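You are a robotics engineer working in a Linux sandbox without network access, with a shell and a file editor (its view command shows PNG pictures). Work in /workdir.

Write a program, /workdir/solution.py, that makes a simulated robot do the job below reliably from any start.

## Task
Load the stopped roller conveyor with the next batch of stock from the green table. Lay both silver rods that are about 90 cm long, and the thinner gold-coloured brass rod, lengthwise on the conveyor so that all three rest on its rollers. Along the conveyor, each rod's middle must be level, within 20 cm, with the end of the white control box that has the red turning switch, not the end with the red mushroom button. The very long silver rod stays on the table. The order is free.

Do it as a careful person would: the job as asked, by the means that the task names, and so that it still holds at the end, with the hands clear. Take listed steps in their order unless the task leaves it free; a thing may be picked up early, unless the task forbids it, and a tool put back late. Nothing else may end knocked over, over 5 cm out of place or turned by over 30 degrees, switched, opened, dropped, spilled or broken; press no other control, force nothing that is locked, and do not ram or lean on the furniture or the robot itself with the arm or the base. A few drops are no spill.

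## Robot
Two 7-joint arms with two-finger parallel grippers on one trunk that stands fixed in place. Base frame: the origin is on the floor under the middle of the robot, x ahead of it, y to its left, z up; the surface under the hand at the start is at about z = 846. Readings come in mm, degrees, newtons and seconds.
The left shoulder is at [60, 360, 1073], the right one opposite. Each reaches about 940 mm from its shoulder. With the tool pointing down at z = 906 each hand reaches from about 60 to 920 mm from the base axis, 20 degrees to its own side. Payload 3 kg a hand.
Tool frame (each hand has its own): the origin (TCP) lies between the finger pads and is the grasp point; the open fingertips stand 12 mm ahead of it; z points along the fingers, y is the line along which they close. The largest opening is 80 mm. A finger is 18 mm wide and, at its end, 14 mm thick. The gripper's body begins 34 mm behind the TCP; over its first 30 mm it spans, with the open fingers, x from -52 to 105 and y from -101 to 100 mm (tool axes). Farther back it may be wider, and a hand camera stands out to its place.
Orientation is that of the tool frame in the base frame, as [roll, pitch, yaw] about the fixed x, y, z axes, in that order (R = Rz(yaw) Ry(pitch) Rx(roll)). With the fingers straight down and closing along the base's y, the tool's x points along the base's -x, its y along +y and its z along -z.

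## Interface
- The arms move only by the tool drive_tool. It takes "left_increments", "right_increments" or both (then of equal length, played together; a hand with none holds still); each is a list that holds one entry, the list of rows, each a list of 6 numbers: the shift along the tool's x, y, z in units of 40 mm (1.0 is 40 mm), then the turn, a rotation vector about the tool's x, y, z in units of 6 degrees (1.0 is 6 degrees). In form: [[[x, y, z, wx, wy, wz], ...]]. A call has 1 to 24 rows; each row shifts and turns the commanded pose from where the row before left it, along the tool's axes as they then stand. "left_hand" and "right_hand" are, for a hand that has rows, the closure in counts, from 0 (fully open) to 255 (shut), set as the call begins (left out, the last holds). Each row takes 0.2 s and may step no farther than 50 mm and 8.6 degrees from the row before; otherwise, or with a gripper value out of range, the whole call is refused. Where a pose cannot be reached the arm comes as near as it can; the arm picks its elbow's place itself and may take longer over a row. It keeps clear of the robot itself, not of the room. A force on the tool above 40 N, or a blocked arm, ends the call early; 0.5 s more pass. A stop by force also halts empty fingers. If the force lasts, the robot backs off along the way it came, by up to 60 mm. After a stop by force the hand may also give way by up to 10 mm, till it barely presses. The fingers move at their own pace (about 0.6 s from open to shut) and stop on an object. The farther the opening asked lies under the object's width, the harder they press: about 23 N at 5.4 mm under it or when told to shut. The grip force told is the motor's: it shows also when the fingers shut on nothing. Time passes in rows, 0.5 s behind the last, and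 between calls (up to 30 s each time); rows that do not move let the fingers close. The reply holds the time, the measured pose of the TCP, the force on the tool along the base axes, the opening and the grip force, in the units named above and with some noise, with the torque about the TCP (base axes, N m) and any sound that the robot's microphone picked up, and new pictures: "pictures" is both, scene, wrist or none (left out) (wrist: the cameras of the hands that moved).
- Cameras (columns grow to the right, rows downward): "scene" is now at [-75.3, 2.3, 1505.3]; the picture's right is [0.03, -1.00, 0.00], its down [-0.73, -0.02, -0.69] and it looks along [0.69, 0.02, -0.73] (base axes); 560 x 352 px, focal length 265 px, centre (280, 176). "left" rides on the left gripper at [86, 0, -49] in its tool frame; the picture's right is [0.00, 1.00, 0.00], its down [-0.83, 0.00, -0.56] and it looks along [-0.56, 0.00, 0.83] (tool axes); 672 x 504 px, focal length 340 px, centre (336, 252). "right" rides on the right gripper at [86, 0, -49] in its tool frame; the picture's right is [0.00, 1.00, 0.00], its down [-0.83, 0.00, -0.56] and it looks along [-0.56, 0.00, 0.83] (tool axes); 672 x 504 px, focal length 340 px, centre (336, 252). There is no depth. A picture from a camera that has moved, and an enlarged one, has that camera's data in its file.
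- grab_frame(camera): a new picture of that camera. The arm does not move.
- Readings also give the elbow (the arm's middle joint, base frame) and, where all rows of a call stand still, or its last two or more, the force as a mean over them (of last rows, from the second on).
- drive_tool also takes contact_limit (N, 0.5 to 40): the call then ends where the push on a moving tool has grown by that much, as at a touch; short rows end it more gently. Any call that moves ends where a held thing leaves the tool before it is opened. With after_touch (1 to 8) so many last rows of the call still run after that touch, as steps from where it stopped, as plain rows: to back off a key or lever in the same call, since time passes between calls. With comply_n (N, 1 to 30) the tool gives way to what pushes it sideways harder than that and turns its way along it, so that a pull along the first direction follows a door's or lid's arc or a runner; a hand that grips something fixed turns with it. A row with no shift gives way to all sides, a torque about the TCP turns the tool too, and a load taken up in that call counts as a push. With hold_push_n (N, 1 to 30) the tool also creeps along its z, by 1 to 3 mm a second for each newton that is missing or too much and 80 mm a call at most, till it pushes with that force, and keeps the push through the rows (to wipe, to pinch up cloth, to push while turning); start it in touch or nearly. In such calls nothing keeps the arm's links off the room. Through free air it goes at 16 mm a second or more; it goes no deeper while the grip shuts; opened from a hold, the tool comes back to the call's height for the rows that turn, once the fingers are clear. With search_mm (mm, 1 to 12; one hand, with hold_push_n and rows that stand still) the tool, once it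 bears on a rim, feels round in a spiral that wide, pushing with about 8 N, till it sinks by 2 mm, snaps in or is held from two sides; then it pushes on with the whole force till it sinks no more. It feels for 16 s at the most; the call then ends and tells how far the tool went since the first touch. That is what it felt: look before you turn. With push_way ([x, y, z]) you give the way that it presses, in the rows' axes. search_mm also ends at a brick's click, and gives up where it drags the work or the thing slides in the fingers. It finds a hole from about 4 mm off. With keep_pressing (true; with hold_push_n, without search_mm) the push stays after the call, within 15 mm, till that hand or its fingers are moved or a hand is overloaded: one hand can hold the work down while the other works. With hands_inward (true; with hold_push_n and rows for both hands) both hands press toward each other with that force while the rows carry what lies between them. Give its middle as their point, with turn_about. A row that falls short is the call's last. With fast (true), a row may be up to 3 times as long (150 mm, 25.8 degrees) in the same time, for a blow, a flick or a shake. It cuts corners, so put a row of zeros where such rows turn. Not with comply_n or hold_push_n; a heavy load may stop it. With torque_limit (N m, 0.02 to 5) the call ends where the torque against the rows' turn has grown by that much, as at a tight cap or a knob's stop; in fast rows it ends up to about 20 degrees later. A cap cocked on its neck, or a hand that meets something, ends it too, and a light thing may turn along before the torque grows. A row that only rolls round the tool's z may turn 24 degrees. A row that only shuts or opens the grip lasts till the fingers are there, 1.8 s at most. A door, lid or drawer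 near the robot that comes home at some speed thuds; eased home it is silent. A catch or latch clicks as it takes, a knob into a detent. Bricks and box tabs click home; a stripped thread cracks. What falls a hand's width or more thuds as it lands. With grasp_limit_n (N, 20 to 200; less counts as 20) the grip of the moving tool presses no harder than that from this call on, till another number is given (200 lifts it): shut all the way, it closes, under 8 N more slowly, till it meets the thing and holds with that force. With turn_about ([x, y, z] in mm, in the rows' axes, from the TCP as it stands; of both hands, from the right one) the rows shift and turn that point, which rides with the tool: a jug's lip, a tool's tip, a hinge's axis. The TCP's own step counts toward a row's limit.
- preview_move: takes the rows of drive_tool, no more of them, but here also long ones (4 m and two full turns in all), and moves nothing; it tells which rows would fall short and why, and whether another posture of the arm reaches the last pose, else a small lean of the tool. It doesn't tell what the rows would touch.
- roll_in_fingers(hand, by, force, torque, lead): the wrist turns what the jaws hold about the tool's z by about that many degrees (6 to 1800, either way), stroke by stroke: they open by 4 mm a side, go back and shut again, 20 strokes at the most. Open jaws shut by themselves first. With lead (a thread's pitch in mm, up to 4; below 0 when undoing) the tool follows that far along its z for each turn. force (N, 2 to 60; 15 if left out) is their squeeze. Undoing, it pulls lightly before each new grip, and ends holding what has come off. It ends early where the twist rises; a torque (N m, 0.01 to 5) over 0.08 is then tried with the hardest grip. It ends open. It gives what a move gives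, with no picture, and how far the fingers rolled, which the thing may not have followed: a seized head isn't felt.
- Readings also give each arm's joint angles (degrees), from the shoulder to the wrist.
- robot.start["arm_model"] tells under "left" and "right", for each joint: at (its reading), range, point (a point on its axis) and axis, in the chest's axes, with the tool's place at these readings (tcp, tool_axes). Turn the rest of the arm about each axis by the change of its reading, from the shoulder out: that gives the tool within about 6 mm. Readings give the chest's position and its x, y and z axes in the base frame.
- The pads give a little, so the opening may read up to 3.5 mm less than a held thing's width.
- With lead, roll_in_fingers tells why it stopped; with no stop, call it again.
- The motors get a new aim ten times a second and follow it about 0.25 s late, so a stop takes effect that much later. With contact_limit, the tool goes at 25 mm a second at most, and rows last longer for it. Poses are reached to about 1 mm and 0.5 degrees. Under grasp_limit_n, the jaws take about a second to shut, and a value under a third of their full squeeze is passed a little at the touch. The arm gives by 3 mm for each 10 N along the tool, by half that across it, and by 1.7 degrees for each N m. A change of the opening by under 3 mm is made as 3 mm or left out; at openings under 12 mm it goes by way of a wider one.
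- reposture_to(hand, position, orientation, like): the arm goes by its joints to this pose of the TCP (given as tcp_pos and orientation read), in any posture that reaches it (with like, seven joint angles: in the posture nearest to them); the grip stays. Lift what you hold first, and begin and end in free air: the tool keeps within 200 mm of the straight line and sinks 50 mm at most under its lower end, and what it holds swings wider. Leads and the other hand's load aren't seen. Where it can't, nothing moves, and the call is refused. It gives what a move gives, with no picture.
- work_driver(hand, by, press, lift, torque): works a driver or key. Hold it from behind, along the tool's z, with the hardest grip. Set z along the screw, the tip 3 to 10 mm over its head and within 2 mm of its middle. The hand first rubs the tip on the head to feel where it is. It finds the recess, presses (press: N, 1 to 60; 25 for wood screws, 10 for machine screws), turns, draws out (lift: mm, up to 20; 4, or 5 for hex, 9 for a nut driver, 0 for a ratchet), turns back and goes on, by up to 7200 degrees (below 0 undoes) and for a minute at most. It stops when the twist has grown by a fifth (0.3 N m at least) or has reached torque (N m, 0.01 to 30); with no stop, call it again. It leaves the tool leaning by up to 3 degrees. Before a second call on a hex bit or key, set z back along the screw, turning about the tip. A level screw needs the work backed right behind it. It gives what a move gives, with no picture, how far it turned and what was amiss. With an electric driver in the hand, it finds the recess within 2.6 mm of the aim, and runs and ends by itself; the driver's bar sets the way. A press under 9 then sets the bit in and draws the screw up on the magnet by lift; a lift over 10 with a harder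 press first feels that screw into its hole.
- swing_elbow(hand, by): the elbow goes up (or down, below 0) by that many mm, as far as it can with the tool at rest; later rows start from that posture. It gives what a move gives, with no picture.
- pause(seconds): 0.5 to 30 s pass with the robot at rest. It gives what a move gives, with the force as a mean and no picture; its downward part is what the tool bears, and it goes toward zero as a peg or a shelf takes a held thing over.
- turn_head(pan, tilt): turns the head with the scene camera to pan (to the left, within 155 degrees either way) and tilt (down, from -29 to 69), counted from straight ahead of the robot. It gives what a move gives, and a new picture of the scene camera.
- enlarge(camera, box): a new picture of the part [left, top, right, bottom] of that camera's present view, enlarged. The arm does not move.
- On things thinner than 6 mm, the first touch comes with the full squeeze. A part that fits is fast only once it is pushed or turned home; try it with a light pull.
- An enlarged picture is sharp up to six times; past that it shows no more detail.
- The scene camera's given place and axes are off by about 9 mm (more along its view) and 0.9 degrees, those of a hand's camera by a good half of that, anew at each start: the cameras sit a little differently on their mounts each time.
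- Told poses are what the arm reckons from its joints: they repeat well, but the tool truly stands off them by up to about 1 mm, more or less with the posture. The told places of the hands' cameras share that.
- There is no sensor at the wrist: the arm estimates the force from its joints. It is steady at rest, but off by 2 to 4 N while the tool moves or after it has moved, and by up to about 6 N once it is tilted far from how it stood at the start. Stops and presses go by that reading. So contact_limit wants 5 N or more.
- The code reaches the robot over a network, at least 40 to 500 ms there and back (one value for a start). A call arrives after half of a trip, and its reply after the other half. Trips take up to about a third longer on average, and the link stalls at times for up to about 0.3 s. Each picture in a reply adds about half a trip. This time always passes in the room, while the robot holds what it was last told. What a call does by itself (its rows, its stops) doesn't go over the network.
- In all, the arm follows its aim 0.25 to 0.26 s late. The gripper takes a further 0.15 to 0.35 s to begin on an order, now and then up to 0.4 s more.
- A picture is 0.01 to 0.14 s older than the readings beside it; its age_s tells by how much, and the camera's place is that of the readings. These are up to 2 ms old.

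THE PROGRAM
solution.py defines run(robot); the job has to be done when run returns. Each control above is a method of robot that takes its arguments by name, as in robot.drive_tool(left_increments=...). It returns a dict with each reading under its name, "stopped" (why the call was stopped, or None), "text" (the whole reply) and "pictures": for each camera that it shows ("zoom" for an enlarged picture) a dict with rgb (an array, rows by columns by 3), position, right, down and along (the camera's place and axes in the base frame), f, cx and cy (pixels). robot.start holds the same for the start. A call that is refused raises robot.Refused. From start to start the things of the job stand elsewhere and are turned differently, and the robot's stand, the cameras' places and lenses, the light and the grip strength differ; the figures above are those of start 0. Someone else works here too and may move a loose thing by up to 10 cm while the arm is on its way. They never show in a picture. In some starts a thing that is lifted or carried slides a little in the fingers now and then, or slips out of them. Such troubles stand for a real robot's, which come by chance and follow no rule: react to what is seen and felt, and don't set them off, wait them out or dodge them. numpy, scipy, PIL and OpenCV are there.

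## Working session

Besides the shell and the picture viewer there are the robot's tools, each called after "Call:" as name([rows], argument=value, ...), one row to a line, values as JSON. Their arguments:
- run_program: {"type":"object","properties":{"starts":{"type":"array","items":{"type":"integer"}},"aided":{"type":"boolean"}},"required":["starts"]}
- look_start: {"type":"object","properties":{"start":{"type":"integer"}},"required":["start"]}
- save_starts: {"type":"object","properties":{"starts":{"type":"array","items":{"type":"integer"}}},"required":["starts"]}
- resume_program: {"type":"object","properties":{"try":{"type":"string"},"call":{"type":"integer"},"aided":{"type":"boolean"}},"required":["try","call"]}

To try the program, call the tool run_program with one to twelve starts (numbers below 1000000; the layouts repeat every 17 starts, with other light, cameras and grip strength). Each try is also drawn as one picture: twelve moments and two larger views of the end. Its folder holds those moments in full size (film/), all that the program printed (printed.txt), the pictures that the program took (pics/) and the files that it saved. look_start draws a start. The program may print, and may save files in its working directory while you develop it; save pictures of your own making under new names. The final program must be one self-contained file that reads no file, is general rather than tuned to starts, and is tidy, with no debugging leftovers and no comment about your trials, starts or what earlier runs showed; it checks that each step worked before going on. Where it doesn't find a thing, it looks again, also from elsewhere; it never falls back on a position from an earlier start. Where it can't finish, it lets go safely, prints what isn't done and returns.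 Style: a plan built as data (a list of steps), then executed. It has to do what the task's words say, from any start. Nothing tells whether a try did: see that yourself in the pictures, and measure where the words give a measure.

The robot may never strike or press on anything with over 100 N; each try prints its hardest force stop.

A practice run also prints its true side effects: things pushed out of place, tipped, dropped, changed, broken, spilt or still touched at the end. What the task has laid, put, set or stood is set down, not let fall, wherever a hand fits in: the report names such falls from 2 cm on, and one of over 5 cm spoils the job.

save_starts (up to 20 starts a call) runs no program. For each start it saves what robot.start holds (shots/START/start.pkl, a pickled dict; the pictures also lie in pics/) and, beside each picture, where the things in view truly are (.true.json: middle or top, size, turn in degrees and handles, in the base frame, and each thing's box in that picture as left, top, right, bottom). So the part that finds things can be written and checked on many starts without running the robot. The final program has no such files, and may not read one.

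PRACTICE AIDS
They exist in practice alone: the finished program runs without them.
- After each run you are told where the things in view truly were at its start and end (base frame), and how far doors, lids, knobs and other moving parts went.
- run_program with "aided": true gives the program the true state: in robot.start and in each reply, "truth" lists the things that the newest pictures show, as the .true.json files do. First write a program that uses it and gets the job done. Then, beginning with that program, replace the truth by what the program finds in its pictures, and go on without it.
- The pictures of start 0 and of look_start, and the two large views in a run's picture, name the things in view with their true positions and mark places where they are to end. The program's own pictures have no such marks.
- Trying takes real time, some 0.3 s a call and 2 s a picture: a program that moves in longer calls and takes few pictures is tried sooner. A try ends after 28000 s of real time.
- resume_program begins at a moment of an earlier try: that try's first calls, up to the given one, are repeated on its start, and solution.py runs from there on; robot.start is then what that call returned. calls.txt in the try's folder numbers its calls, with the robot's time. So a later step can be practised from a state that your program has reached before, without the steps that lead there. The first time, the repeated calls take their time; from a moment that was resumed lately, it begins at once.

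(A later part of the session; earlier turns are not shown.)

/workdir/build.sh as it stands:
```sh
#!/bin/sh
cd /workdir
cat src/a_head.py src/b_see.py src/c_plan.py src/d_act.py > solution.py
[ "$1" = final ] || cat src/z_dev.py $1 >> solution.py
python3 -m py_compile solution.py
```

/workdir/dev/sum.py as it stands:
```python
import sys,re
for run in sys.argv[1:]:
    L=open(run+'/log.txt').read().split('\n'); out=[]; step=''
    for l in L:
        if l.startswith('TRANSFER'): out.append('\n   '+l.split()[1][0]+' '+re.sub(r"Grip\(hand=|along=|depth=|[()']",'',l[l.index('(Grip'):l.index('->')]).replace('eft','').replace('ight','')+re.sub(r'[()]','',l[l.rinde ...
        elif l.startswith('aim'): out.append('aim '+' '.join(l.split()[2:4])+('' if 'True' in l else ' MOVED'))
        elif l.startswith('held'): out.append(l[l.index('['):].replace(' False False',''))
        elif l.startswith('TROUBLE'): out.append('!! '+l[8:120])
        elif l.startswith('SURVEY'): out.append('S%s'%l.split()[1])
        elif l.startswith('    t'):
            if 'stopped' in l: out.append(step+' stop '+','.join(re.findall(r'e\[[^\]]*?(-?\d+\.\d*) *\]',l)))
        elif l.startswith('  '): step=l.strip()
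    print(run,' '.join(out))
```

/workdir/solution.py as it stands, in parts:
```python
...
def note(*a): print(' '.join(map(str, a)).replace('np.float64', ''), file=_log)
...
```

Call:
run_program(starts=[500003,112,131,11,2,15], aided=true)

```text
start 500003: the program ran to its end; ended at 265 s after 123 calls; force stops 0; side effects: none; picture: runs/021_start500003/film.png
truly, at the start (base frame, mm): short silver rod middle [730.0, 140.0, 870.0], turned 0.0 degrees; roller conveyor top [425.0, -150.0, 850.0], turned 0.0 degrees; short silver rod middle [815.0, 140.0, 870.0], turned 0.0 degrees; brass rod middle [616.0, -271.0, 862.0], turned 170.0 degrees; red power switch middle [620.0, 195.0, 911.0], turned to 90.0 degrees (shut 0.0, open 90.0); black direction switch middle [620.0, 265.0, 912.0], turned to 0.0 degrees (shut 0.0, open 60.0); green start button middle [620.0, 330.0, 906.0], slid to -0.0 (shut 0.0, open 5.0); conveyor roller middle [425.0, -286.0, 825.0], turned to 0.0 degrees (shut 0.0, open 360.0); black stop button middle [620.0, 395.0, 906.0], slid to -0.0 (shut 0.0, open 5.0); conveyor roller middle [425.0, -484.0, 825.0], turned to 0.0 degrees (shut 0.0, open 360.0); blue index button middle [620.0, 465.0, 906.0], slid to -0.0 (shut 0.0, open 5.0); conveyor roller middle [425.0, 109.0, 825.0], turned to 0.0 degrees (shut 0.0, open 360.0); conveyor roller middle [425.0, 307.0, 825.0], turned to 0.0 degrees (shut 0.0, open 360.0); conveyor roller middle [425.0, -88.0, 825.0], turned to 0.0 degrees (shut 0.0, open 360.0); long silver rod middle [890.0, -150.0, 870.0], turned 0.0 degrees; red emergency stop middle [620.0, 535.0, 927.0], slid to 0.0 (shut 0.0, open 8.0)
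truly, at the end (base frame, mm): short silver rod middle [478.0, 138.0, 870.0], turned 0.0 degrees; roller conveyor top [425.0, -150.0, 850.0], turned 0.0 degrees; short silver rod middle [417.0, 78.0, 870.0], turned 0.0 degrees; brass rod middle [363.0, 137.0, 862.0], turned 180.0 degrees; red emergency stop middle [620.0, 535.0, 927.0], slid to 0.0 (shut 0.0, open 8.0); blue index button middle [620.0, 465.0, 906.0], slid to -0.0 (shut 0.0, open 5.0); black stop button middle [620.0, 395.0, 906.0], slid to -0.0 (shut 0.0, open 5.0); green start button middle [620.0, 330.0, 906.0], slid to -0.0 (shut 0.0, open 5.0); conveyor roller middle [425.0, -484.0, 825.0], turned to 0.0 degrees (shut 0.0, open 360.0); conveyor roller middle [425.0, 505.0, 825.0], turned to 0.0 degrees (shut 0.0, open 360.0); black direction switch middle [620.0, 265.0, 912.0], turned to 0.0 degrees (shut 0.0, open 60.0); conveyor roller middle [425.0, 307.0, 825.0], turned to 0.0 degrees (shut 0.0, open 360.0); conveyor roller middle [425.0, -286.0, 825.0], turned to 0.0 degrees (shut 0.0, open 360.0); conveyor roller middle [425.0, -682.0, 825.0], turned to 0.0 degrees (shut 0.0, open 360.0); rubber stamp middle [600.0, 730.0, 889.0], turned 90.0 degrees; conveyor roller middle [425.0, 702.0, 825.0], turned to 0.0 degrees (shut 0.0, open 360.0)
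truly, parts that move: red power switch turns from 0 (shut) to 90 (open) degrees: 90 at the start, 90 to 90 on the way, 90 at the end; black direction switch turns from 0 (shut) to 60 (open) degrees: 0 at the start, 0 to 0 on the way, 0 at the end; green start button slides from 0 (shut) to 5 (open) mm: -0 at the start, -0 to -0 on the way, -0 at the end; conveyor roller turns from 0 (shut) to 360 (open) degrees: 0 at the start, 0 to 0 on the way, 0 at the end; black stop button slides from 0 (shut) to 5 (open) mm: -0 at the start, -0 to -0 on the way, -0 at the end; conveyor roller turns from 0 (shut) to 360 (open) degrees: 0 at the start, 0 to 0 on the way, 0 at the end; blue index button slides from 0 (shut) to 5 (open) mm: -0 at the start, -0 to -0 on the way, -0 at the end; conveyor roller turns from 0 (shut) to 360 (open) degrees: 0 at the start, 0 to 0 on the way, 0 at the end
Starting the brass rod afresh: injected.
All three rods lie on the conveyor, level with the switch end of the control box.

start 112: the program ran to its end; ended at 316 s after 125 calls; force stops 0; side effects: none; picture: runs/021_start112/film.png
truly, at the start (base frame, mm): short silver rod middle [730.0, 140.0, 870.0], turned 0.0 degrees; roller conveyor top [425.0, -150.0, 850.0], turned 0.0 degrees; short silver rod middle [815.0, 140.0, 870.0], turned 0.0 degrees; brass rod middle [570.0, -426.0, 862.0], turned 3.0 degrees; red power switch middle [620.0, 195.0, 911.0], turned to 90.0 degrees (shut 0.0, open 90.0); black direction switch middle [620.0, 265.0, 912.0], turned to 0.0 degrees (shut 0.0, open 60.0); conveyor roller middle [425.0, -286.0, 825.0], turned to 0.0 degrees (shut 0.0, open 360.0); green start button middle [620.0, 330.0, 906.0], slid to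 -0.0 (shut 0.0, open 5.0); conveyor roller middle [425.0, -88.0, 825.0], turned to 0.0 degrees (shut 0.0, open 360.0); black stop button middle [620.0, 395.0, 906.0], slid to -0.0 (shut 0.0, open 5.0); conveyor roller middle [425.0, 109.0, 825.0], turned to 0.0 degrees (shut 0.0, open 360.0); conveyor roller middle [425.0, 307.0, 825.0], turned to 0.0 degrees (shut 0.0, open 360.0); conveyor roller middle [425.0, -484.0, 825.0], turned to 0.0 degrees (shut 0.0, open 360.0); blue index button middle [620.0, 465.0, 906.0], slid to -0.0 (shut 0.0, open 5.0); red emergency stop middle [620.0, 535.0, 927.0], slid to 0.0 (shut 0.0, open 8.0); conveyor roller middle [425.0, 505.0, 825.0], turned to 0.0 degrees (shut 0.0, open 360.0)
truly, at the end (base frame, mm): short silver rod middle [480.0, 143.0, 870.0], turned 0.0 degrees; roller conveyor top [425.0, -150.0, 850.0], turned 0.0 degrees; short silver rod middle [417.0, 86.0, 870.0], turned 0.0 degrees; brass rod middle [365.0, 142.0, 862.0], turned 0.0 degrees; red emergency stop middle [620.0, 535.0, 927.0], slid to 0.0 (shut 0.0, open 8.0); blue index button middle [620.0, 465.0, 906.0], slid to -0.0 (shut 0.0, open 5.0); black stop button middle [620.0, 395.0, 906.0], slid to -0.0 (shut 0.0, open 5.0); green start button middle [620.0, 330.0, 906.0], slid to -0.0 (shut 0.0, open 5.0); conveyor roller middle [425.0, -484.0, 825.0], turned to 0.0 degrees (shut 0.0, open 360.0); conveyor roller middle [425.0, 505.0, 825.0], turned to 0.0 degrees (shut 0.0, open 360.0); black direction switch middle [620.0, 265.0, 912.0], turned to 0.0 degrees (shut 0.0, open 60.0); conveyor roller middle [425.0, 307.0, 825.0], turned to 0.1 degrees (shut 0.0, open 360.0); conveyor roller middle [425.0, -286.0, 825.0], turned to -0.0 degrees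 (shut 0.0, open 360.0); conveyor roller middle [425.0, -682.0, 825.0], turned to 0.0 degrees (shut 0.0, open 360.0); rubber stamp middle [600.0, 730.0, 889.0], turned 90.0 degrees; conveyor roller middle [425.0, 702.0, 825.0], turned to 0.0 degrees (shut 0.0, open 360.0)
truly, parts that move: red power switch turns from 0 (shut) to 90 (open) degrees: 90 at the start, 90 to 90 on the way, 90 at the end; black direction switch turns from 0 (shut) to 60 (open) degrees: 0 at the start, 0 to 0 on the way, 0 at the end; conveyor roller turns from 0 (shut) to 360 (open) degrees: 0 at the start, 0 to 0 on the way, -0 at the end; green start button slides from 0 (shut) to 5 (open) mm: -0 at the start, -0 to -0 on the way, -0 at the end; conveyor roller turns from 0 (shut) to 360 (open) degrees: 0 at the start, 0 to 0 on the way, 0 at the end; black stop button slides from 0 (shut) to 5 (open) mm: -0 at the start, -0 to -0 on the way, -0 at the end; conveyor roller turns from 0 (shut) to 360 (open) degrees: 0 at the start, 0 to 0.1 on the way, 0.1 at the end; conveyor roller turns from 0 (shut) to 360 (open) degrees: 0 at the start, 0 to 0.1 on the way, 0.1 at the end
Starting the brass rod afresh: injected.
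All three rods lie on the conveyor, level with the switch end of the control box.

start 131: the program ran to its end; ended at 294 s after 123 calls; force stops 0; side effects: none; picture: runs/021_start131/film.png
truly, at the start (base frame, mm): short silver rod middle [730.0, 190.0, 870.0], turned 0.0 degrees; roller conveyor top [425.0, -100.0, 850.0], turned 0.0 degrees; short silver rod middle [815.0, 190.0, 870.0], turned 0.0 degrees; brass rod middle [592.0, -228.0, 862.0], turned 6.0 degrees; red power switch middle [620.0, 245.0, 911.0], turned to 90.0 degrees (shut 0.0, open 90.0); black direction switch middle [620.0, 315.0, 912.0], turned to 0.0 degrees (shut 0.0, open 60.0); green start button middle [620.0, 380.0, 906.0], slid to -0.0 (shut 0.0, open 5.0); conveyor roller middle [425.0, -236.0, 825.0], turned to 0.0 degrees (shut 0.0, open 360.0); black stop button middle [620.0, 445.0, 906.0], slid to -0.0 (shut 0.0, open 5.0); conveyor roller middle [425.0, -38.0, 825.0], turned to 0.0 degrees (shut 0.0, open 360.0); conveyor roller middle [425.0, -434.0, 825.0], turned to 0.0 degrees (shut 0.0, open 360.0); blue index button middle [620.0, 515.0, 906.0], slid to -0.0 (shut 0.0, open 5.0); conveyor roller middle [425.0, 159.0, 825.0], turned to 0.0 degrees (shut 0.0, open 360.0); conveyor roller middle [425.0, 357.0, 825.0], turned to 0.0 degrees (shut 0.0, open 360.0)
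truly, at the end (base frame, mm): short silver rod middle [479.0, 190.0, 870.0], turned 0.0 degrees; roller conveyor top [425.0, -100.0, 850.0], turned 0.0 degrees; short silver rod middle [417.0, 135.0, 870.0], turned 0.0 degrees; brass rod middle [364.0, 194.0, 862.0], turned 0.0 degrees; blue index button middle [620.0, 515.0, 906.0], slid to -0.0 (shut 0.0, open 5.0); black stop button middle [620.0, 445.0, 906.0], slid to -0.0 (shut 0.0, open 5.0); green start button middle [620.0, 380.0, 906.0], slid to -0.0 (shut 0.0, open 5.0); black direction switch middle [620.0, 315.0, 912.0], turned to 0.0 degrees (shut 0.0, open 60.0); conveyor roller middle [425.0, -434.0, 825.0], turned to 0.0 degrees (shut 0.0, open 360.0); conveyor roller middle [425.0, 555.0, 825.0], turned to -0.0 degrees (shut 0.0, open 360.0); conveyor roller middle [425.0, 357.0, 825.0], turned to 0.0 degrees (shut 0.0, open 360.0); conveyor roller middle [425.0, -632.0, 825.0], turned to 0.0 degrees (shut 0.0, open 360.0); red power switch middle [620.0, 245.0, 911.0], turned to 90.0 degrees (shut 0.0, open 90.0); conveyor roller middle [425.0, -236.0, 825.0], turned to 0.0 degrees (shut 0.0, open 360.0)
truly, parts that move: red power switch turns from 0 (shut) to 90 (open) degrees: 90 at the start, 90 to 90 on the way, 90 at the end; black direction switch turns from 0 (shut) to 60 (open) degrees: 0 at the start, 0 to 0 on the way, 0 at the end; green start button slides from 0 (shut) to 5 (open) mm: -0 at the start, -0 to -0 on the way, -0 at the end; conveyor roller turns from 0 (shut) to 360 (open) degrees: 0 at the start, 0 to 0 on the way, 0 at the end; black stop button slides from 0 (shut) to 5 (open) mm: -0 at the start, -0 to -0 on the way, -0 at the end; conveyor roller turns from 0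 (shut) to 360 (open) degrees: 0 at the start, 0 to 0 on the way, 0 at the end; conveyor roller turns from 0 (shut) to 360 (open) degrees: 0 at the start, 0 to 0 on the way, 0 at the end; blue index button slides from 0 (shut) to 5 (open) mm: -0 at the start, -0 to -0 on the way, -0 at the end
Starting the brass rod afresh: injected.
All three rods lie on the conveyor, level with the switch end of the control box.

start 11: the program ran to its end; ended at 289 s after 126 calls; force stops 0; side effects: none; picture: runs/021_start11/film.png
truly, at the start (base frame, mm): short silver rod middle [680.0, 90.0, 870.0], turned 0.0 degrees; roller conveyor top [375.0, -200.0, 850.0], turned 0.0 degrees; short silver rod middle [765.0, 90.0, 870.0], turned 0.0 degrees; brass rod middle [532.0, -385.0, 862.0], turned -4.0 degrees; red power switch middle [570.0, 145.0, 911.0], turned to 90.0 degrees (shut 0.0, open 90.0); black direction switch middle [570.0, 215.0, 912.0], turned to 0.0 degrees (shut 0.0, open 60.0); green start button middle [570.0, 280.0, 906.0], slid to -0.0 (shut 0.0, open 5.0); conveyor roller middle [375.0, -336.0, 825.0], turned to 0.0 degrees (shut 0.0, open 360.0); conveyor roller middle [375.0, -534.0, 825.0], turned to 0.0 degrees (shut 0.0, open 360.0); black stop button middle [570.0, 345.0, 906.0], slid to -0.0 (shut 0.0, open 5.0); conveyor roller middle [375.0, -138.0, 825.0], turned to 0.0 degrees (shut 0.0, open 360.0); blue index button middle [570.0, 415.0, 906.0], slid to -0.0 (shut 0.0, open 5.0); long silver rod middle [840.0, -200.0, 870.0], turned 0.0 degrees; conveyor roller middle [375.0, 59.0, 825.0], turned to 0.0 degrees (shut 0.0, open 360.0); red emergency stop middle [570.0, 485.0, 927.0], slid to 0.0 (shut 0.0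, open 8.0); conveyor roller middle [375.0, 257.0, 825.0], turned to 0.0 degrees (shut 0.0, open 360.0)
truly, at the end (base frame, mm): short silver rod middle [428.0, 92.0, 870.0], turned 0.0 degrees; roller conveyor top [375.0, -200.0, 850.0], turned 0.0 degrees; short silver rod middle [365.0, 3.0, 870.0], turned 0.0 degrees; brass rod middle [315.0, 93.0, 862.0], turned 0.0 degrees; red emergency stop middle [570.0, 485.0, 927.0], slid to 0.0 (shut 0.0, open 8.0); blue index button middle [570.0, 415.0, 906.0], slid to -0.0 (shut 0.0, open 5.0); black stop button middle [570.0, 345.0, 906.0], slid to -0.0 (shut 0.0, open 5.0); green start button middle [570.0, 280.0, 906.0], slid to -0.0 (shut 0.0, open 5.0); conveyor roller middle [375.0, 455.0, 825.0], turned to -0.0 degrees (shut 0.0, open 360.0); conveyor roller middle [375.0, -534.0, 825.0], turned to 0.0 degrees (shut 0.0, open 360.0); rubber stamp middle [550.0, 680.0, 889.0], turned 90.0 degrees; conveyor roller middle [375.0, -336.0, 825.0], turned to 0.0 degrees (shut 0.0, open 360.0); black direction switch middle [570.0, 215.0, 912.0], turned to 0.0 degrees (shut 0.0, open 60.0); conveyor roller middle [375.0, 652.0, 825.0], turned to 0.0 degrees (shut 0.0, open 360.0); conveyor roller middle [375.0, 257.0, 825.0], turned to 0.0 degrees (shut 0.0, open 360.0)
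truly, parts that move: red power switch turns from 0 (shut) to 90 (open) degrees: 90 at the start, 90 to 90 on the way, 90 at the end; black direction switch turns from 0 (shut) to 60 (open) degrees: 0 at the start, 0 to 0 on the way, 0 at the end; green start button slides from 0 (shut) to 5 (open) mm: -0 at the start, -0 to -0 on the way, -0 at the end; conveyor roller turns from 0 (shut) to 360 (open) degrees: 0 at the start, 0 to 0 on the way, 0 at the end; conveyor roller turns from 0 (shut) to 360 (open) degrees: 0 at the start, 0 to 0 on the way, 0 at the end; black stop button slides from 0 (shut) to 5 (open) mm: -0 at the start, -0 to -0 on the way, -0 at the end; conveyor roller turns from 0 (shut) to 360 (open) degrees: 0 at the start, 0 to 0.1 on the way, 0.1 at the end; blue index button slides from 0 (shut) to 5 (open) mm: -0 at the start, -0 to -0 on the way, -0 at the end
Starting the brass rod afresh: injected.
All three rods lie on the conveyor, level with the switch end of the control box.

start 2: the program ran to its end; ended at 283 s after 123 calls; force stops 0; side effects: none; picture: runs/021_start2/film.png
truly, at the start (base frame, mm): short silver rod middle [730.0, 40.0, 870.0], turned 0.0 degrees; roller conveyor top [425.0, -250.0, 850.0], turned 0.0 degrees; short silver rod middle [815.0, 40.0, 870.0], turned 0.0 degrees; brass rod middle [639.0, -564.0, 862.0], turned -178.0 degrees; red power switch middle [620.0, 95.0, 911.0], turned to 90.0 degrees (shut 0.0, open 90.0); black direction switch middle [620.0, 165.0, 912.0], turned to 0.0 degrees (shut 0.0, open 60.0); green start button middle [620.0, 230.0, 906.0], slid to -0.0 (shut 0.0, open 5.0); black stop button middle [620.0, 295.0, 906.0], slid to -0.0 (shut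 0.0, open 5.0); conveyor roller middle [425.0, 9.0, 825.0], turned to 0.0 degrees (shut 0.0, open 360.0); conveyor roller middle [425.0, 207.0, 825.0], turned to 0.0 degrees (shut 0.0, open 360.0); blue index button middle [620.0, 365.0, 906.0], slid to -0.0 (shut 0.0, open 5.0); conveyor roller middle [425.0, -386.0, 825.0], turned to 0.0 degrees (shut 0.0, open 360.0); red emergency stop middle [620.0, 435.0, 927.0], slid to 0.0 (shut 0.0, open 8.0); conveyor roller middle [425.0, -584.0, 825.0], turned to 0.0 degrees (shut 0.0, open 360.0); conveyor roller middle [425.0, -188.0, 825.0], turned to 0.0 degrees (shut 0.0, open 360.0); conveyor roller middle [425.0, 405.0, 825.0], turned to 0.0 degrees (shut 0.0, open 360.0)
truly, at the end (base frame, mm): short silver rod middle [478.0, 36.0, 870.0], turned 0.0 degrees; roller conveyor top [425.0, -250.0, 850.0], turned 0.0 degrees; short silver rod middle [417.0, 43.0, 870.0], turned 0.0 degrees; brass rod middle [364.0, 32.0, 862.0], turned 180.0 degrees; red emergency stop middle [620.0, 435.0, 927.0], slid to 0.0 (shut 0.0, open 8.0); blue index button middle [620.0, 365.0, 906.0], slid to -0.0 (shut 0.0, open 5.0); conveyor roller middle [425.0, 405.0, 825.0], turned to -0.0 degrees (shut 0.0, open 360.0); black stop button middle [620.0, 295.0, 906.0], slid to -0.0 (shut 0.0, open 5.0); conveyor roller middle [425.0, -386.0, 825.0], turned to -0.1 degrees (shut 0.0, open 360.0); conveyor roller middle [425.0, -584.0, 825.0], turned to 0.0 degrees (shut 0.0, open 360.0); conveyor roller middle [425.0, 602.0, 825.0], turned to 0.0 degrees (shut 0.0, open 360.0); green start button middle [620.0, 230.0, 906.0], slid to -0.0 (shut 0.0, open 5.0)
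truly, parts that move: red power switch turns from 0 (shut) to 90 (open) degrees: 90 at the start, 90 to 90 on the way, 90 at the end; black direction switch turns from 0 (shut) to 60 (open) degrees: 0 at the start, 0 to 0 on the way, 0 at the end; green start button slides from 0 (shut) to 5 (open) mm: -0 at the start, -0 to -0 on the way, -0 at the end; black stop button slides from 0 (shut) to 5 (open) mm: -0 at the start, -0 to -0 on the way, -0 at the end; conveyor roller turns from 0 (shut) to 360 (open) degrees: 0 at the start, 0 to 0.1 on the way, 0.1 at the end; conveyor roller turns from 0 (shut) to 360 (open) degrees: 0 at the start, 0 to 0 on the way, 0 at the end; blue index button slides from 0 (shut) to 5 (open) mm: -0 at the start, -0 to -0 on the way, -0 at the end; conveyor roller turns from 0 (shut) to 360 (open) degrees: 0 at the start, -0.1 to 0 on the way, -0.1 at the end
Starting the brass rod afresh: injected.
All three rods lie on the conveyor, level with the switch end of the control box.

start 15: the program ran to its end; ended at 285 s after 122 calls; force stops 0; side effects: none; picture: runs/021_start15/film.png
truly, at the start (base frame, mm): short silver rod middle [730.0, 90.0, 870.0], turned 0.0 degrees; roller conveyor top [425.0, -200.0, 850.0], turned 0.0 degrees; short silver rod middle [815.0, 90.0, 870.0], turned 0.0 degrees; brass rod middle [661.0, -496.0, 862.0], turned -1.0 degrees; conveyor roller middle [425.0, -336.0, 825.0], turned to 0.0 degrees (shut 0.0, open 360.0); conveyor roller middle [425.0, 59.0, 825.0], turned to 0.0 degrees (shut 0.0, open 360.0); red power switch middle [620.0, 145.0, 911.0], turned to 90.0 degrees (shut 0.0, open 90.0); conveyor roller middle [425.0, -138.0, 825.0], turned to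 0.0 degrees (shut 0.0, open 360.0); black direction switch middle [620.0, 215.0, 912.0], turned to 0.0 degrees (shut 0.0, open 60.0); conveyor roller middle [425.0, 257.0, 825.0], turned to 0.0 degrees (shut 0.0, open 360.0); conveyor roller middle [425.0, -534.0, 825.0], turned to 0.0 degrees (shut 0.0, open 360.0); green start button middle [620.0, 280.0, 906.0], slid to -0.0 (shut 0.0, open 5.0); black stop button middle [620.0, 345.0, 906.0], slid to -0.0 (shut 0.0, open 5.0)
truly, at the end (base frame, mm): short silver rod middle [478.0, 92.0, 870.0], turned 0.0 degrees; roller conveyor top [425.0, -200.0, 850.0], turned 0.0 degrees; short silver rod middle [417.0, 88.0, 870.0], turned 0.0 degrees; brass rod middle [363.0, 84.0, 862.0], turned 0.0 degrees; red emergency stop middle [620.0, 485.0, 927.0], slid to 0.0 (shut 0.0, open 8.0); black stop button middle [620.0, 345.0, 906.0], slid to -0.0 (shut 0.0, open 5.0); conveyor roller middle [425.0, 455.0, 825.0], turned to 0.1 degrees (shut 0.0, open 360.0); conveyor roller middle [425.0, -534.0, 825.0], turned to 0.0 degrees (shut 0.0, open 360.0); green start button middle [620.0, 280.0, 906.0], slid to -0.0 (shut 0.0, open 5.0); conveyor roller middle [425.0, -336.0, 825.0], turned to -0.0 degrees (shut 0.0, open 360.0); rubber stamp middle [600.0, 680.0, 889.0], turned 90.0 degrees; conveyor roller middle [425.0, 652.0, 825.0], turned to 0.0 degrees (shut 0.0, open 360.0); black direction switch middle [620.0, 215.0, 912.0], turned to 0.0 degrees (shut 0.0, open 60.0); conveyor roller middle [425.0, 257.0, 825.0], turned to -0.0 degrees (shut 0.0, open 360.0)
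truly, parts that move: conveyor roller turns from 0 (shut) to 360 (open) degrees: 0 at the start, -0.1 to 0 on the way, -0 at the end; conveyor roller turns from 0 (shut) to 360 (open) degrees: 0 at the start, 0 to 0 on the way, -0 at the end; red power switch turns from 0 (shut) to 90 (open) degrees: 90 at the start, 90 to 90 on the way, 90 at the end; conveyor roller turns from 0 (shut) to 360 (open) degrees: 0 at the start, 0 to 0.5 on the way, 0.2 at the end; black direction switch turns from 0 (shut) to 60 (open) degrees: 0 at the start, 0 to 0 on the way, 0 at the end; conveyor roller turns from 0 (shut) to 360 (open) degrees: 0 at the start, 0 to 0 on the way, -0 at the end; conveyor roller turns from 0 (shut) to 360 (open) degrees: 0 at the start, 0 to 0 on the way, 0 at the end; green start button slides from 0 (shut) to 5 (open) mm: -0 at the start, -0 to -0 on the way, -0 at the end
Starting the brass rod afresh: injected.
All three rods lie on the conveyor, level with the switch end of the control box.
```

```bash
cd /workdir && python3 dev/sum.py runs/021* | cut -c1-260; grep -h -A2 "ease_off" runs/021*/log.txt | grep "    t" | cut -c1-220; ./build.sh final; awk 'length>120{print FILENAME": "FNR": "length}' solution.py; grep -c "note(\|pickle\|truth\|inject" solution.py; cp solution.py dev/solution_final2.py
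```

```text
runs/021_start11 S18 
   b r, 0.0, -1, lean 0 [6.2, 2.9] [ brass r [533.0, -386.0, 920.0] y-4.0 t1 [904.0, 936.0]; !! Trouble('injected') check_level stop 1.1 S31 
   b r, 0.0, -1, lean 0 [6.5, 2.9] [ brass r [533.0, -385.0, 920.0] y-4.0 t0 [906.0, 934.0]; set_down stop 0.7 S44 
   s l, -50.0, 4, r, -375.0, 4 lean 0 [4.0, 3.7, 10.5, 3.7] [ set_down stop 0.3,0.2 S56 
   s l, 250.0, 2, r, -375.0, 4 lean 0 [12.4, 1.9, 10.4, 7.0] [ set_down stop 2.4,0.8 set_down stop 2.5 S68
runs/021_start112 S18 
   b r, 0.0, -4, lean 0 [0.5, 4.3] [ brass r [573.0, -425.0, 916.0] y2.0 t1 [901.0, 930.0]; !! Trouble('injected') check_level stop 8.5 S31 
   b r, 0.0, -2.5, lean 0 [2.6, 3.6] [ brass r [574.0, -426.0, 916.0] y3.0 t0 [903.0, 930.0]; set_down stop 4. S44 
   s l, -50.0, 4, r, -375.0, 4 lean 0 [4.0, 3.7, 10.4, 3.7] [ S56 
   s l, 250.0, 4, r, -390.0, 4 lean 0 [10.4, 2.4, 10.5, 3.1] [ set_down stop 1.2,1.4 S68
runs/021_start131 S18 
   b r, 0.0, -1, lean 0 [13.0, 2.9] [ brass r [594.0, -228.0, 920.0] y5.0 t0 [907.0, 932.0]; !! Trouble('injected') S31 
   b l, 150.0, -1, r, -255.0, -1 lean 0 [3.4, 2.9, 21.5, 2.9] [ brass r [594.0, -228.0, 918.0] y5.0 t0 [905.0, 930.0]; set_down stop 1.2,0.6 S43 
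   s l, -50.0, 4, r, -375.0, 4 lean 0 [4.0, 3.7, 10.4, 3.7] [ S55 
   s l, 250.0, 4, r, -390.0, 4 lean 0 [10.4, 1.7, 10.4, 4.0] [ S67
runs/021_start15 S18 
   b r, 0.0, -1, lean 0 [22.1, 2.9] [ brass r [661.0, -497.0, 916.0] y-1.0 t0 [902.0, 931.0]; !! Trouble('injected') S31 
   b l, 345.0, -1, r, -255.0, -1 lean 0 [7.7, 2.9, 21.5, 2.9] [ brass r [660.0, -497.0, 917.0] y-1.0 t0 [904.0, 930.0]; S43 
   s l, -50.0, 4, r, -375.0, 4 lean 0 [4.0, 3.7, 10.4, 3.7] [ S55 
   s l, 250.0, 2, r, -375.0, 2 lean 0 [12.4, 2.1, 12.4, 2.4] [ set_down stop 2.7,3.3 set_down stop 1.5 S67
runs/021_start2 S18 
   b r, 0.0, -1, lean 0 [21.5, 2.9] [ brass r [640.0, -565.0, 917.0] y-179.0 t0 [904.0, 930.0]; !! Trouble('injected') S31 
   b r, 0.0, -1, lean 0 [21.5, 2.9] [ brass r [641.0, -565.0, 918.0] y-178.0 t0 [905.0, 931.0]; S44 
   s l, -50.0, 4, r, -375.0, 4 lean 0 [4.0, 3.7, 10.4, 3.7] [ S56 
   s l, 250.0, 2, r, -375.0, 2 lean 0 [12.4, 2.5, 12.3, 2.3] [ S68
runs/021_start500003 S18 
   b r, 0.0, -1, lean 0 [8.5, 2.9] [ brass r [618.0, -271.0, 920.0] y171.0 t0 [907.0, 934.0]; !! Trouble('injected') S31 
   b l, 255.0, -1, r, -225.0, -1 lean 0 [7.5, 2.9, 3.5, 2.9] [ brass r [619.0, -271.0, 917.0] y171.0 t0 [904.0, 930.0]; set_down stop 1.1,0.7 S43 
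   s l, -50.0, 4, r, -375.0, 4 lean 0 [4.0, 3.7, 10.4, 3.7] [ S55 
   s l, 250.0, 2, r, -390.0, 4 lean 0 [12.4, 2.0, 10.2, 10.0] [ S67
    t58 r [ 532.5 -387.9  863.7] e[-0.4 -0.1 -2.8] F[ 0.9 -0.1 -6.9] w24.9 
    t112 r [ 533.1 -388.3  864.5] e[ 0.  -0.5 -2. ] F[-0.6 -1.9 -4. ] w24.9 
    t180 l [679.7  37.5 994.7] e[-0.4  0.3 -1.3] F[-0.9  0.7 -5. ] w39.9 r [ 679.6 -287.3  995.9] e[-0.3  0.5 -0.1] F[-0.1 -2.5  0.4] w39.9 
    t242 l [764.5 335.5 999.2] e[-0.7  0.9  1.2] F[-1.7 -0.1 -2.6] w39.9 r [ 764.6 -290.4  995.4] e[-0.2 -0.  -0.6] F[-0.6 -1.4 -2.3] w39.9 
    t66 r [ 572.6 -420.   866.5] e[-0.7  0.1 -3. ] F[ 1.1 -0.4 -7. ] w24.7 
    t126 r [ 573.3 -420.6  919.9] e[-0.5 -0.4 -0.1] F[  2.1   1.  -10. ] w24.7 
    t199 l [730.6  94.4 995.4] e[-0.3 -0.2 -0.6] F[ 1.   1.7 -6.6] w39.8 r [ 730.6 -230.6  995.5] e[-0.3 -0.2 -0.5] F[ 0.9  1.  -0.4] w39.8 
    t265 l [815.8 391.1 995.3] e[ 0.1 -0.9 -0.7] F[ 1.2  0.7 -2.6] w39.8 r [ 814.4 -247.9  995.8] e[-1.   0.1 -0.2] F[ 2.1  0.7 -4.5] w39.8 
    t59 r [ 593.4 -229.8  863.6] e[-0.2  0.1 -2.9] F[ 0.1 -0.8 -6.9] w25.0 
    t114 l [579.9 -81.  864.3] e[ 0.1 -0.6 -2.2] F[-0.5 -1.8 -5.3] w25.0 r [ 618.5 -483.4  864.9] e[ 0.1  0.1 -1.6] F[-1.9 -0.7  0.1] w25.0 
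    t184 l [730.2 142.2 996.3] e[ 0.2 -0.1  0.3] F[-1.  -2.4 -3.3] w39.8 r [ 729.8 -183.4  995.4] e[-0.1 -0.7 -0.6] F[-0.2 -2.1 -0.7] w39.8 
    t248 l [814.7 437.9 996.4] e[0.3 0.6 0.4] F[-0.6  0.3 -2.5] w39.8 r [ 814.5 -202.4  995.5] e[-0.1  0.3 -0.5] F[ 0.1 -2.6 -0.6] w39.8 
    t57 r [ 661.2 -486.   918.2] e[ 0.5 -0.9 -0.3] F[ 2.5 -1.2 -5.3] w24.8 
    t114 l [ 665.7 -140.2  917.5] e[ 0.4 -0.  -1. ] F[-1.1 -0.1 -4.5] w24.8 r [ 656.  -740.2  917.1] e[-0.  -0.1 -1.4] F[ 2.6 -0.2 -3.1] w24.8 
    t178 l [730.9  44.8 995.1] e[ 0.5 -0.  -0.9] F[-1.3 -1.6 -6.4] w40.0 r [ 729.9 -280.7  996. ] e[-0.4 -0.5  0. ] F[1.7 0.5 2.4] w40.0 
    t239 l [814.8 346.7 998.5] e[-0.5 -0.6  0.5] F[-1.1  0.3 -4.1] w39.8 r [ 815.4 -278.5  998. ] e[ 0.5 -0.8  0. ] F[ 1.4  0.6 -0.7] w40.0 
    t56 r [ 640.  -558.   918.1] e[ 0.8 -0.8 -0.4] F[-0.1 -0.6 -7.8] w25.0 
    t113 r [ 640.6 -557.5  918.1] e[-0.  -0.3 -0.4] F[ 0.1  0.1 -9.2] w25.0 
    t178 l [731.5  -6.8 996.5] e[0.8 0.3 0.5] F[ 0.3 -2.  -2.4] w39.9 r [ 731.  -331.8  996.7] e[0.2 0.3 0.7] F[-0.7 -1.4  0.8] w39.9 
    t239 l [816.4 285.6 998.3] e[1.3 0.1 0.3] F[-0.3 -0.6 -1.4] w39.9 r [ 815.7 -339.4  997.2] e[-0.2  0.1 -0.8] F[ 1.2 -1.3 -2.8] w39.9 
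    t53 r [ 619.  -268.3  864. ] e[-0.1  0.  -2.5] F[-0.9  1.1 -6.5] w25.0 
    t104 l [661.1 -17.2 864.9] e[ 0.1 -0.4 -1.6] F[ 0.1  0.4 -4.4] w25.0 r [ 583.2 -490.2  864.7] e[ 0.5  0.2 -1.8] F[-0.5 -0.2 -2.7] w25.0 
    t167 l [729.3  92.9 994. ] e[ 0.1  0.5 -2. ] F[ 0.   0.7 -5.2] w39.8 r [ 729.1 -232.2  995.5] e[ 0.1  0.4 -0.5] F[-1.  -0.2 -0.3] w39.8 
    t223 l [814.4 389.8 997.9] e[ 0.3 -0.1 -0.1] F[-0.5 -0.4 -4.1] w39.8 r [ 814.9 -250.7  997. ] e[ 0.9 -0.6  1. ] F[-0.1 -0.1 -3. ] w39.8 
0
```

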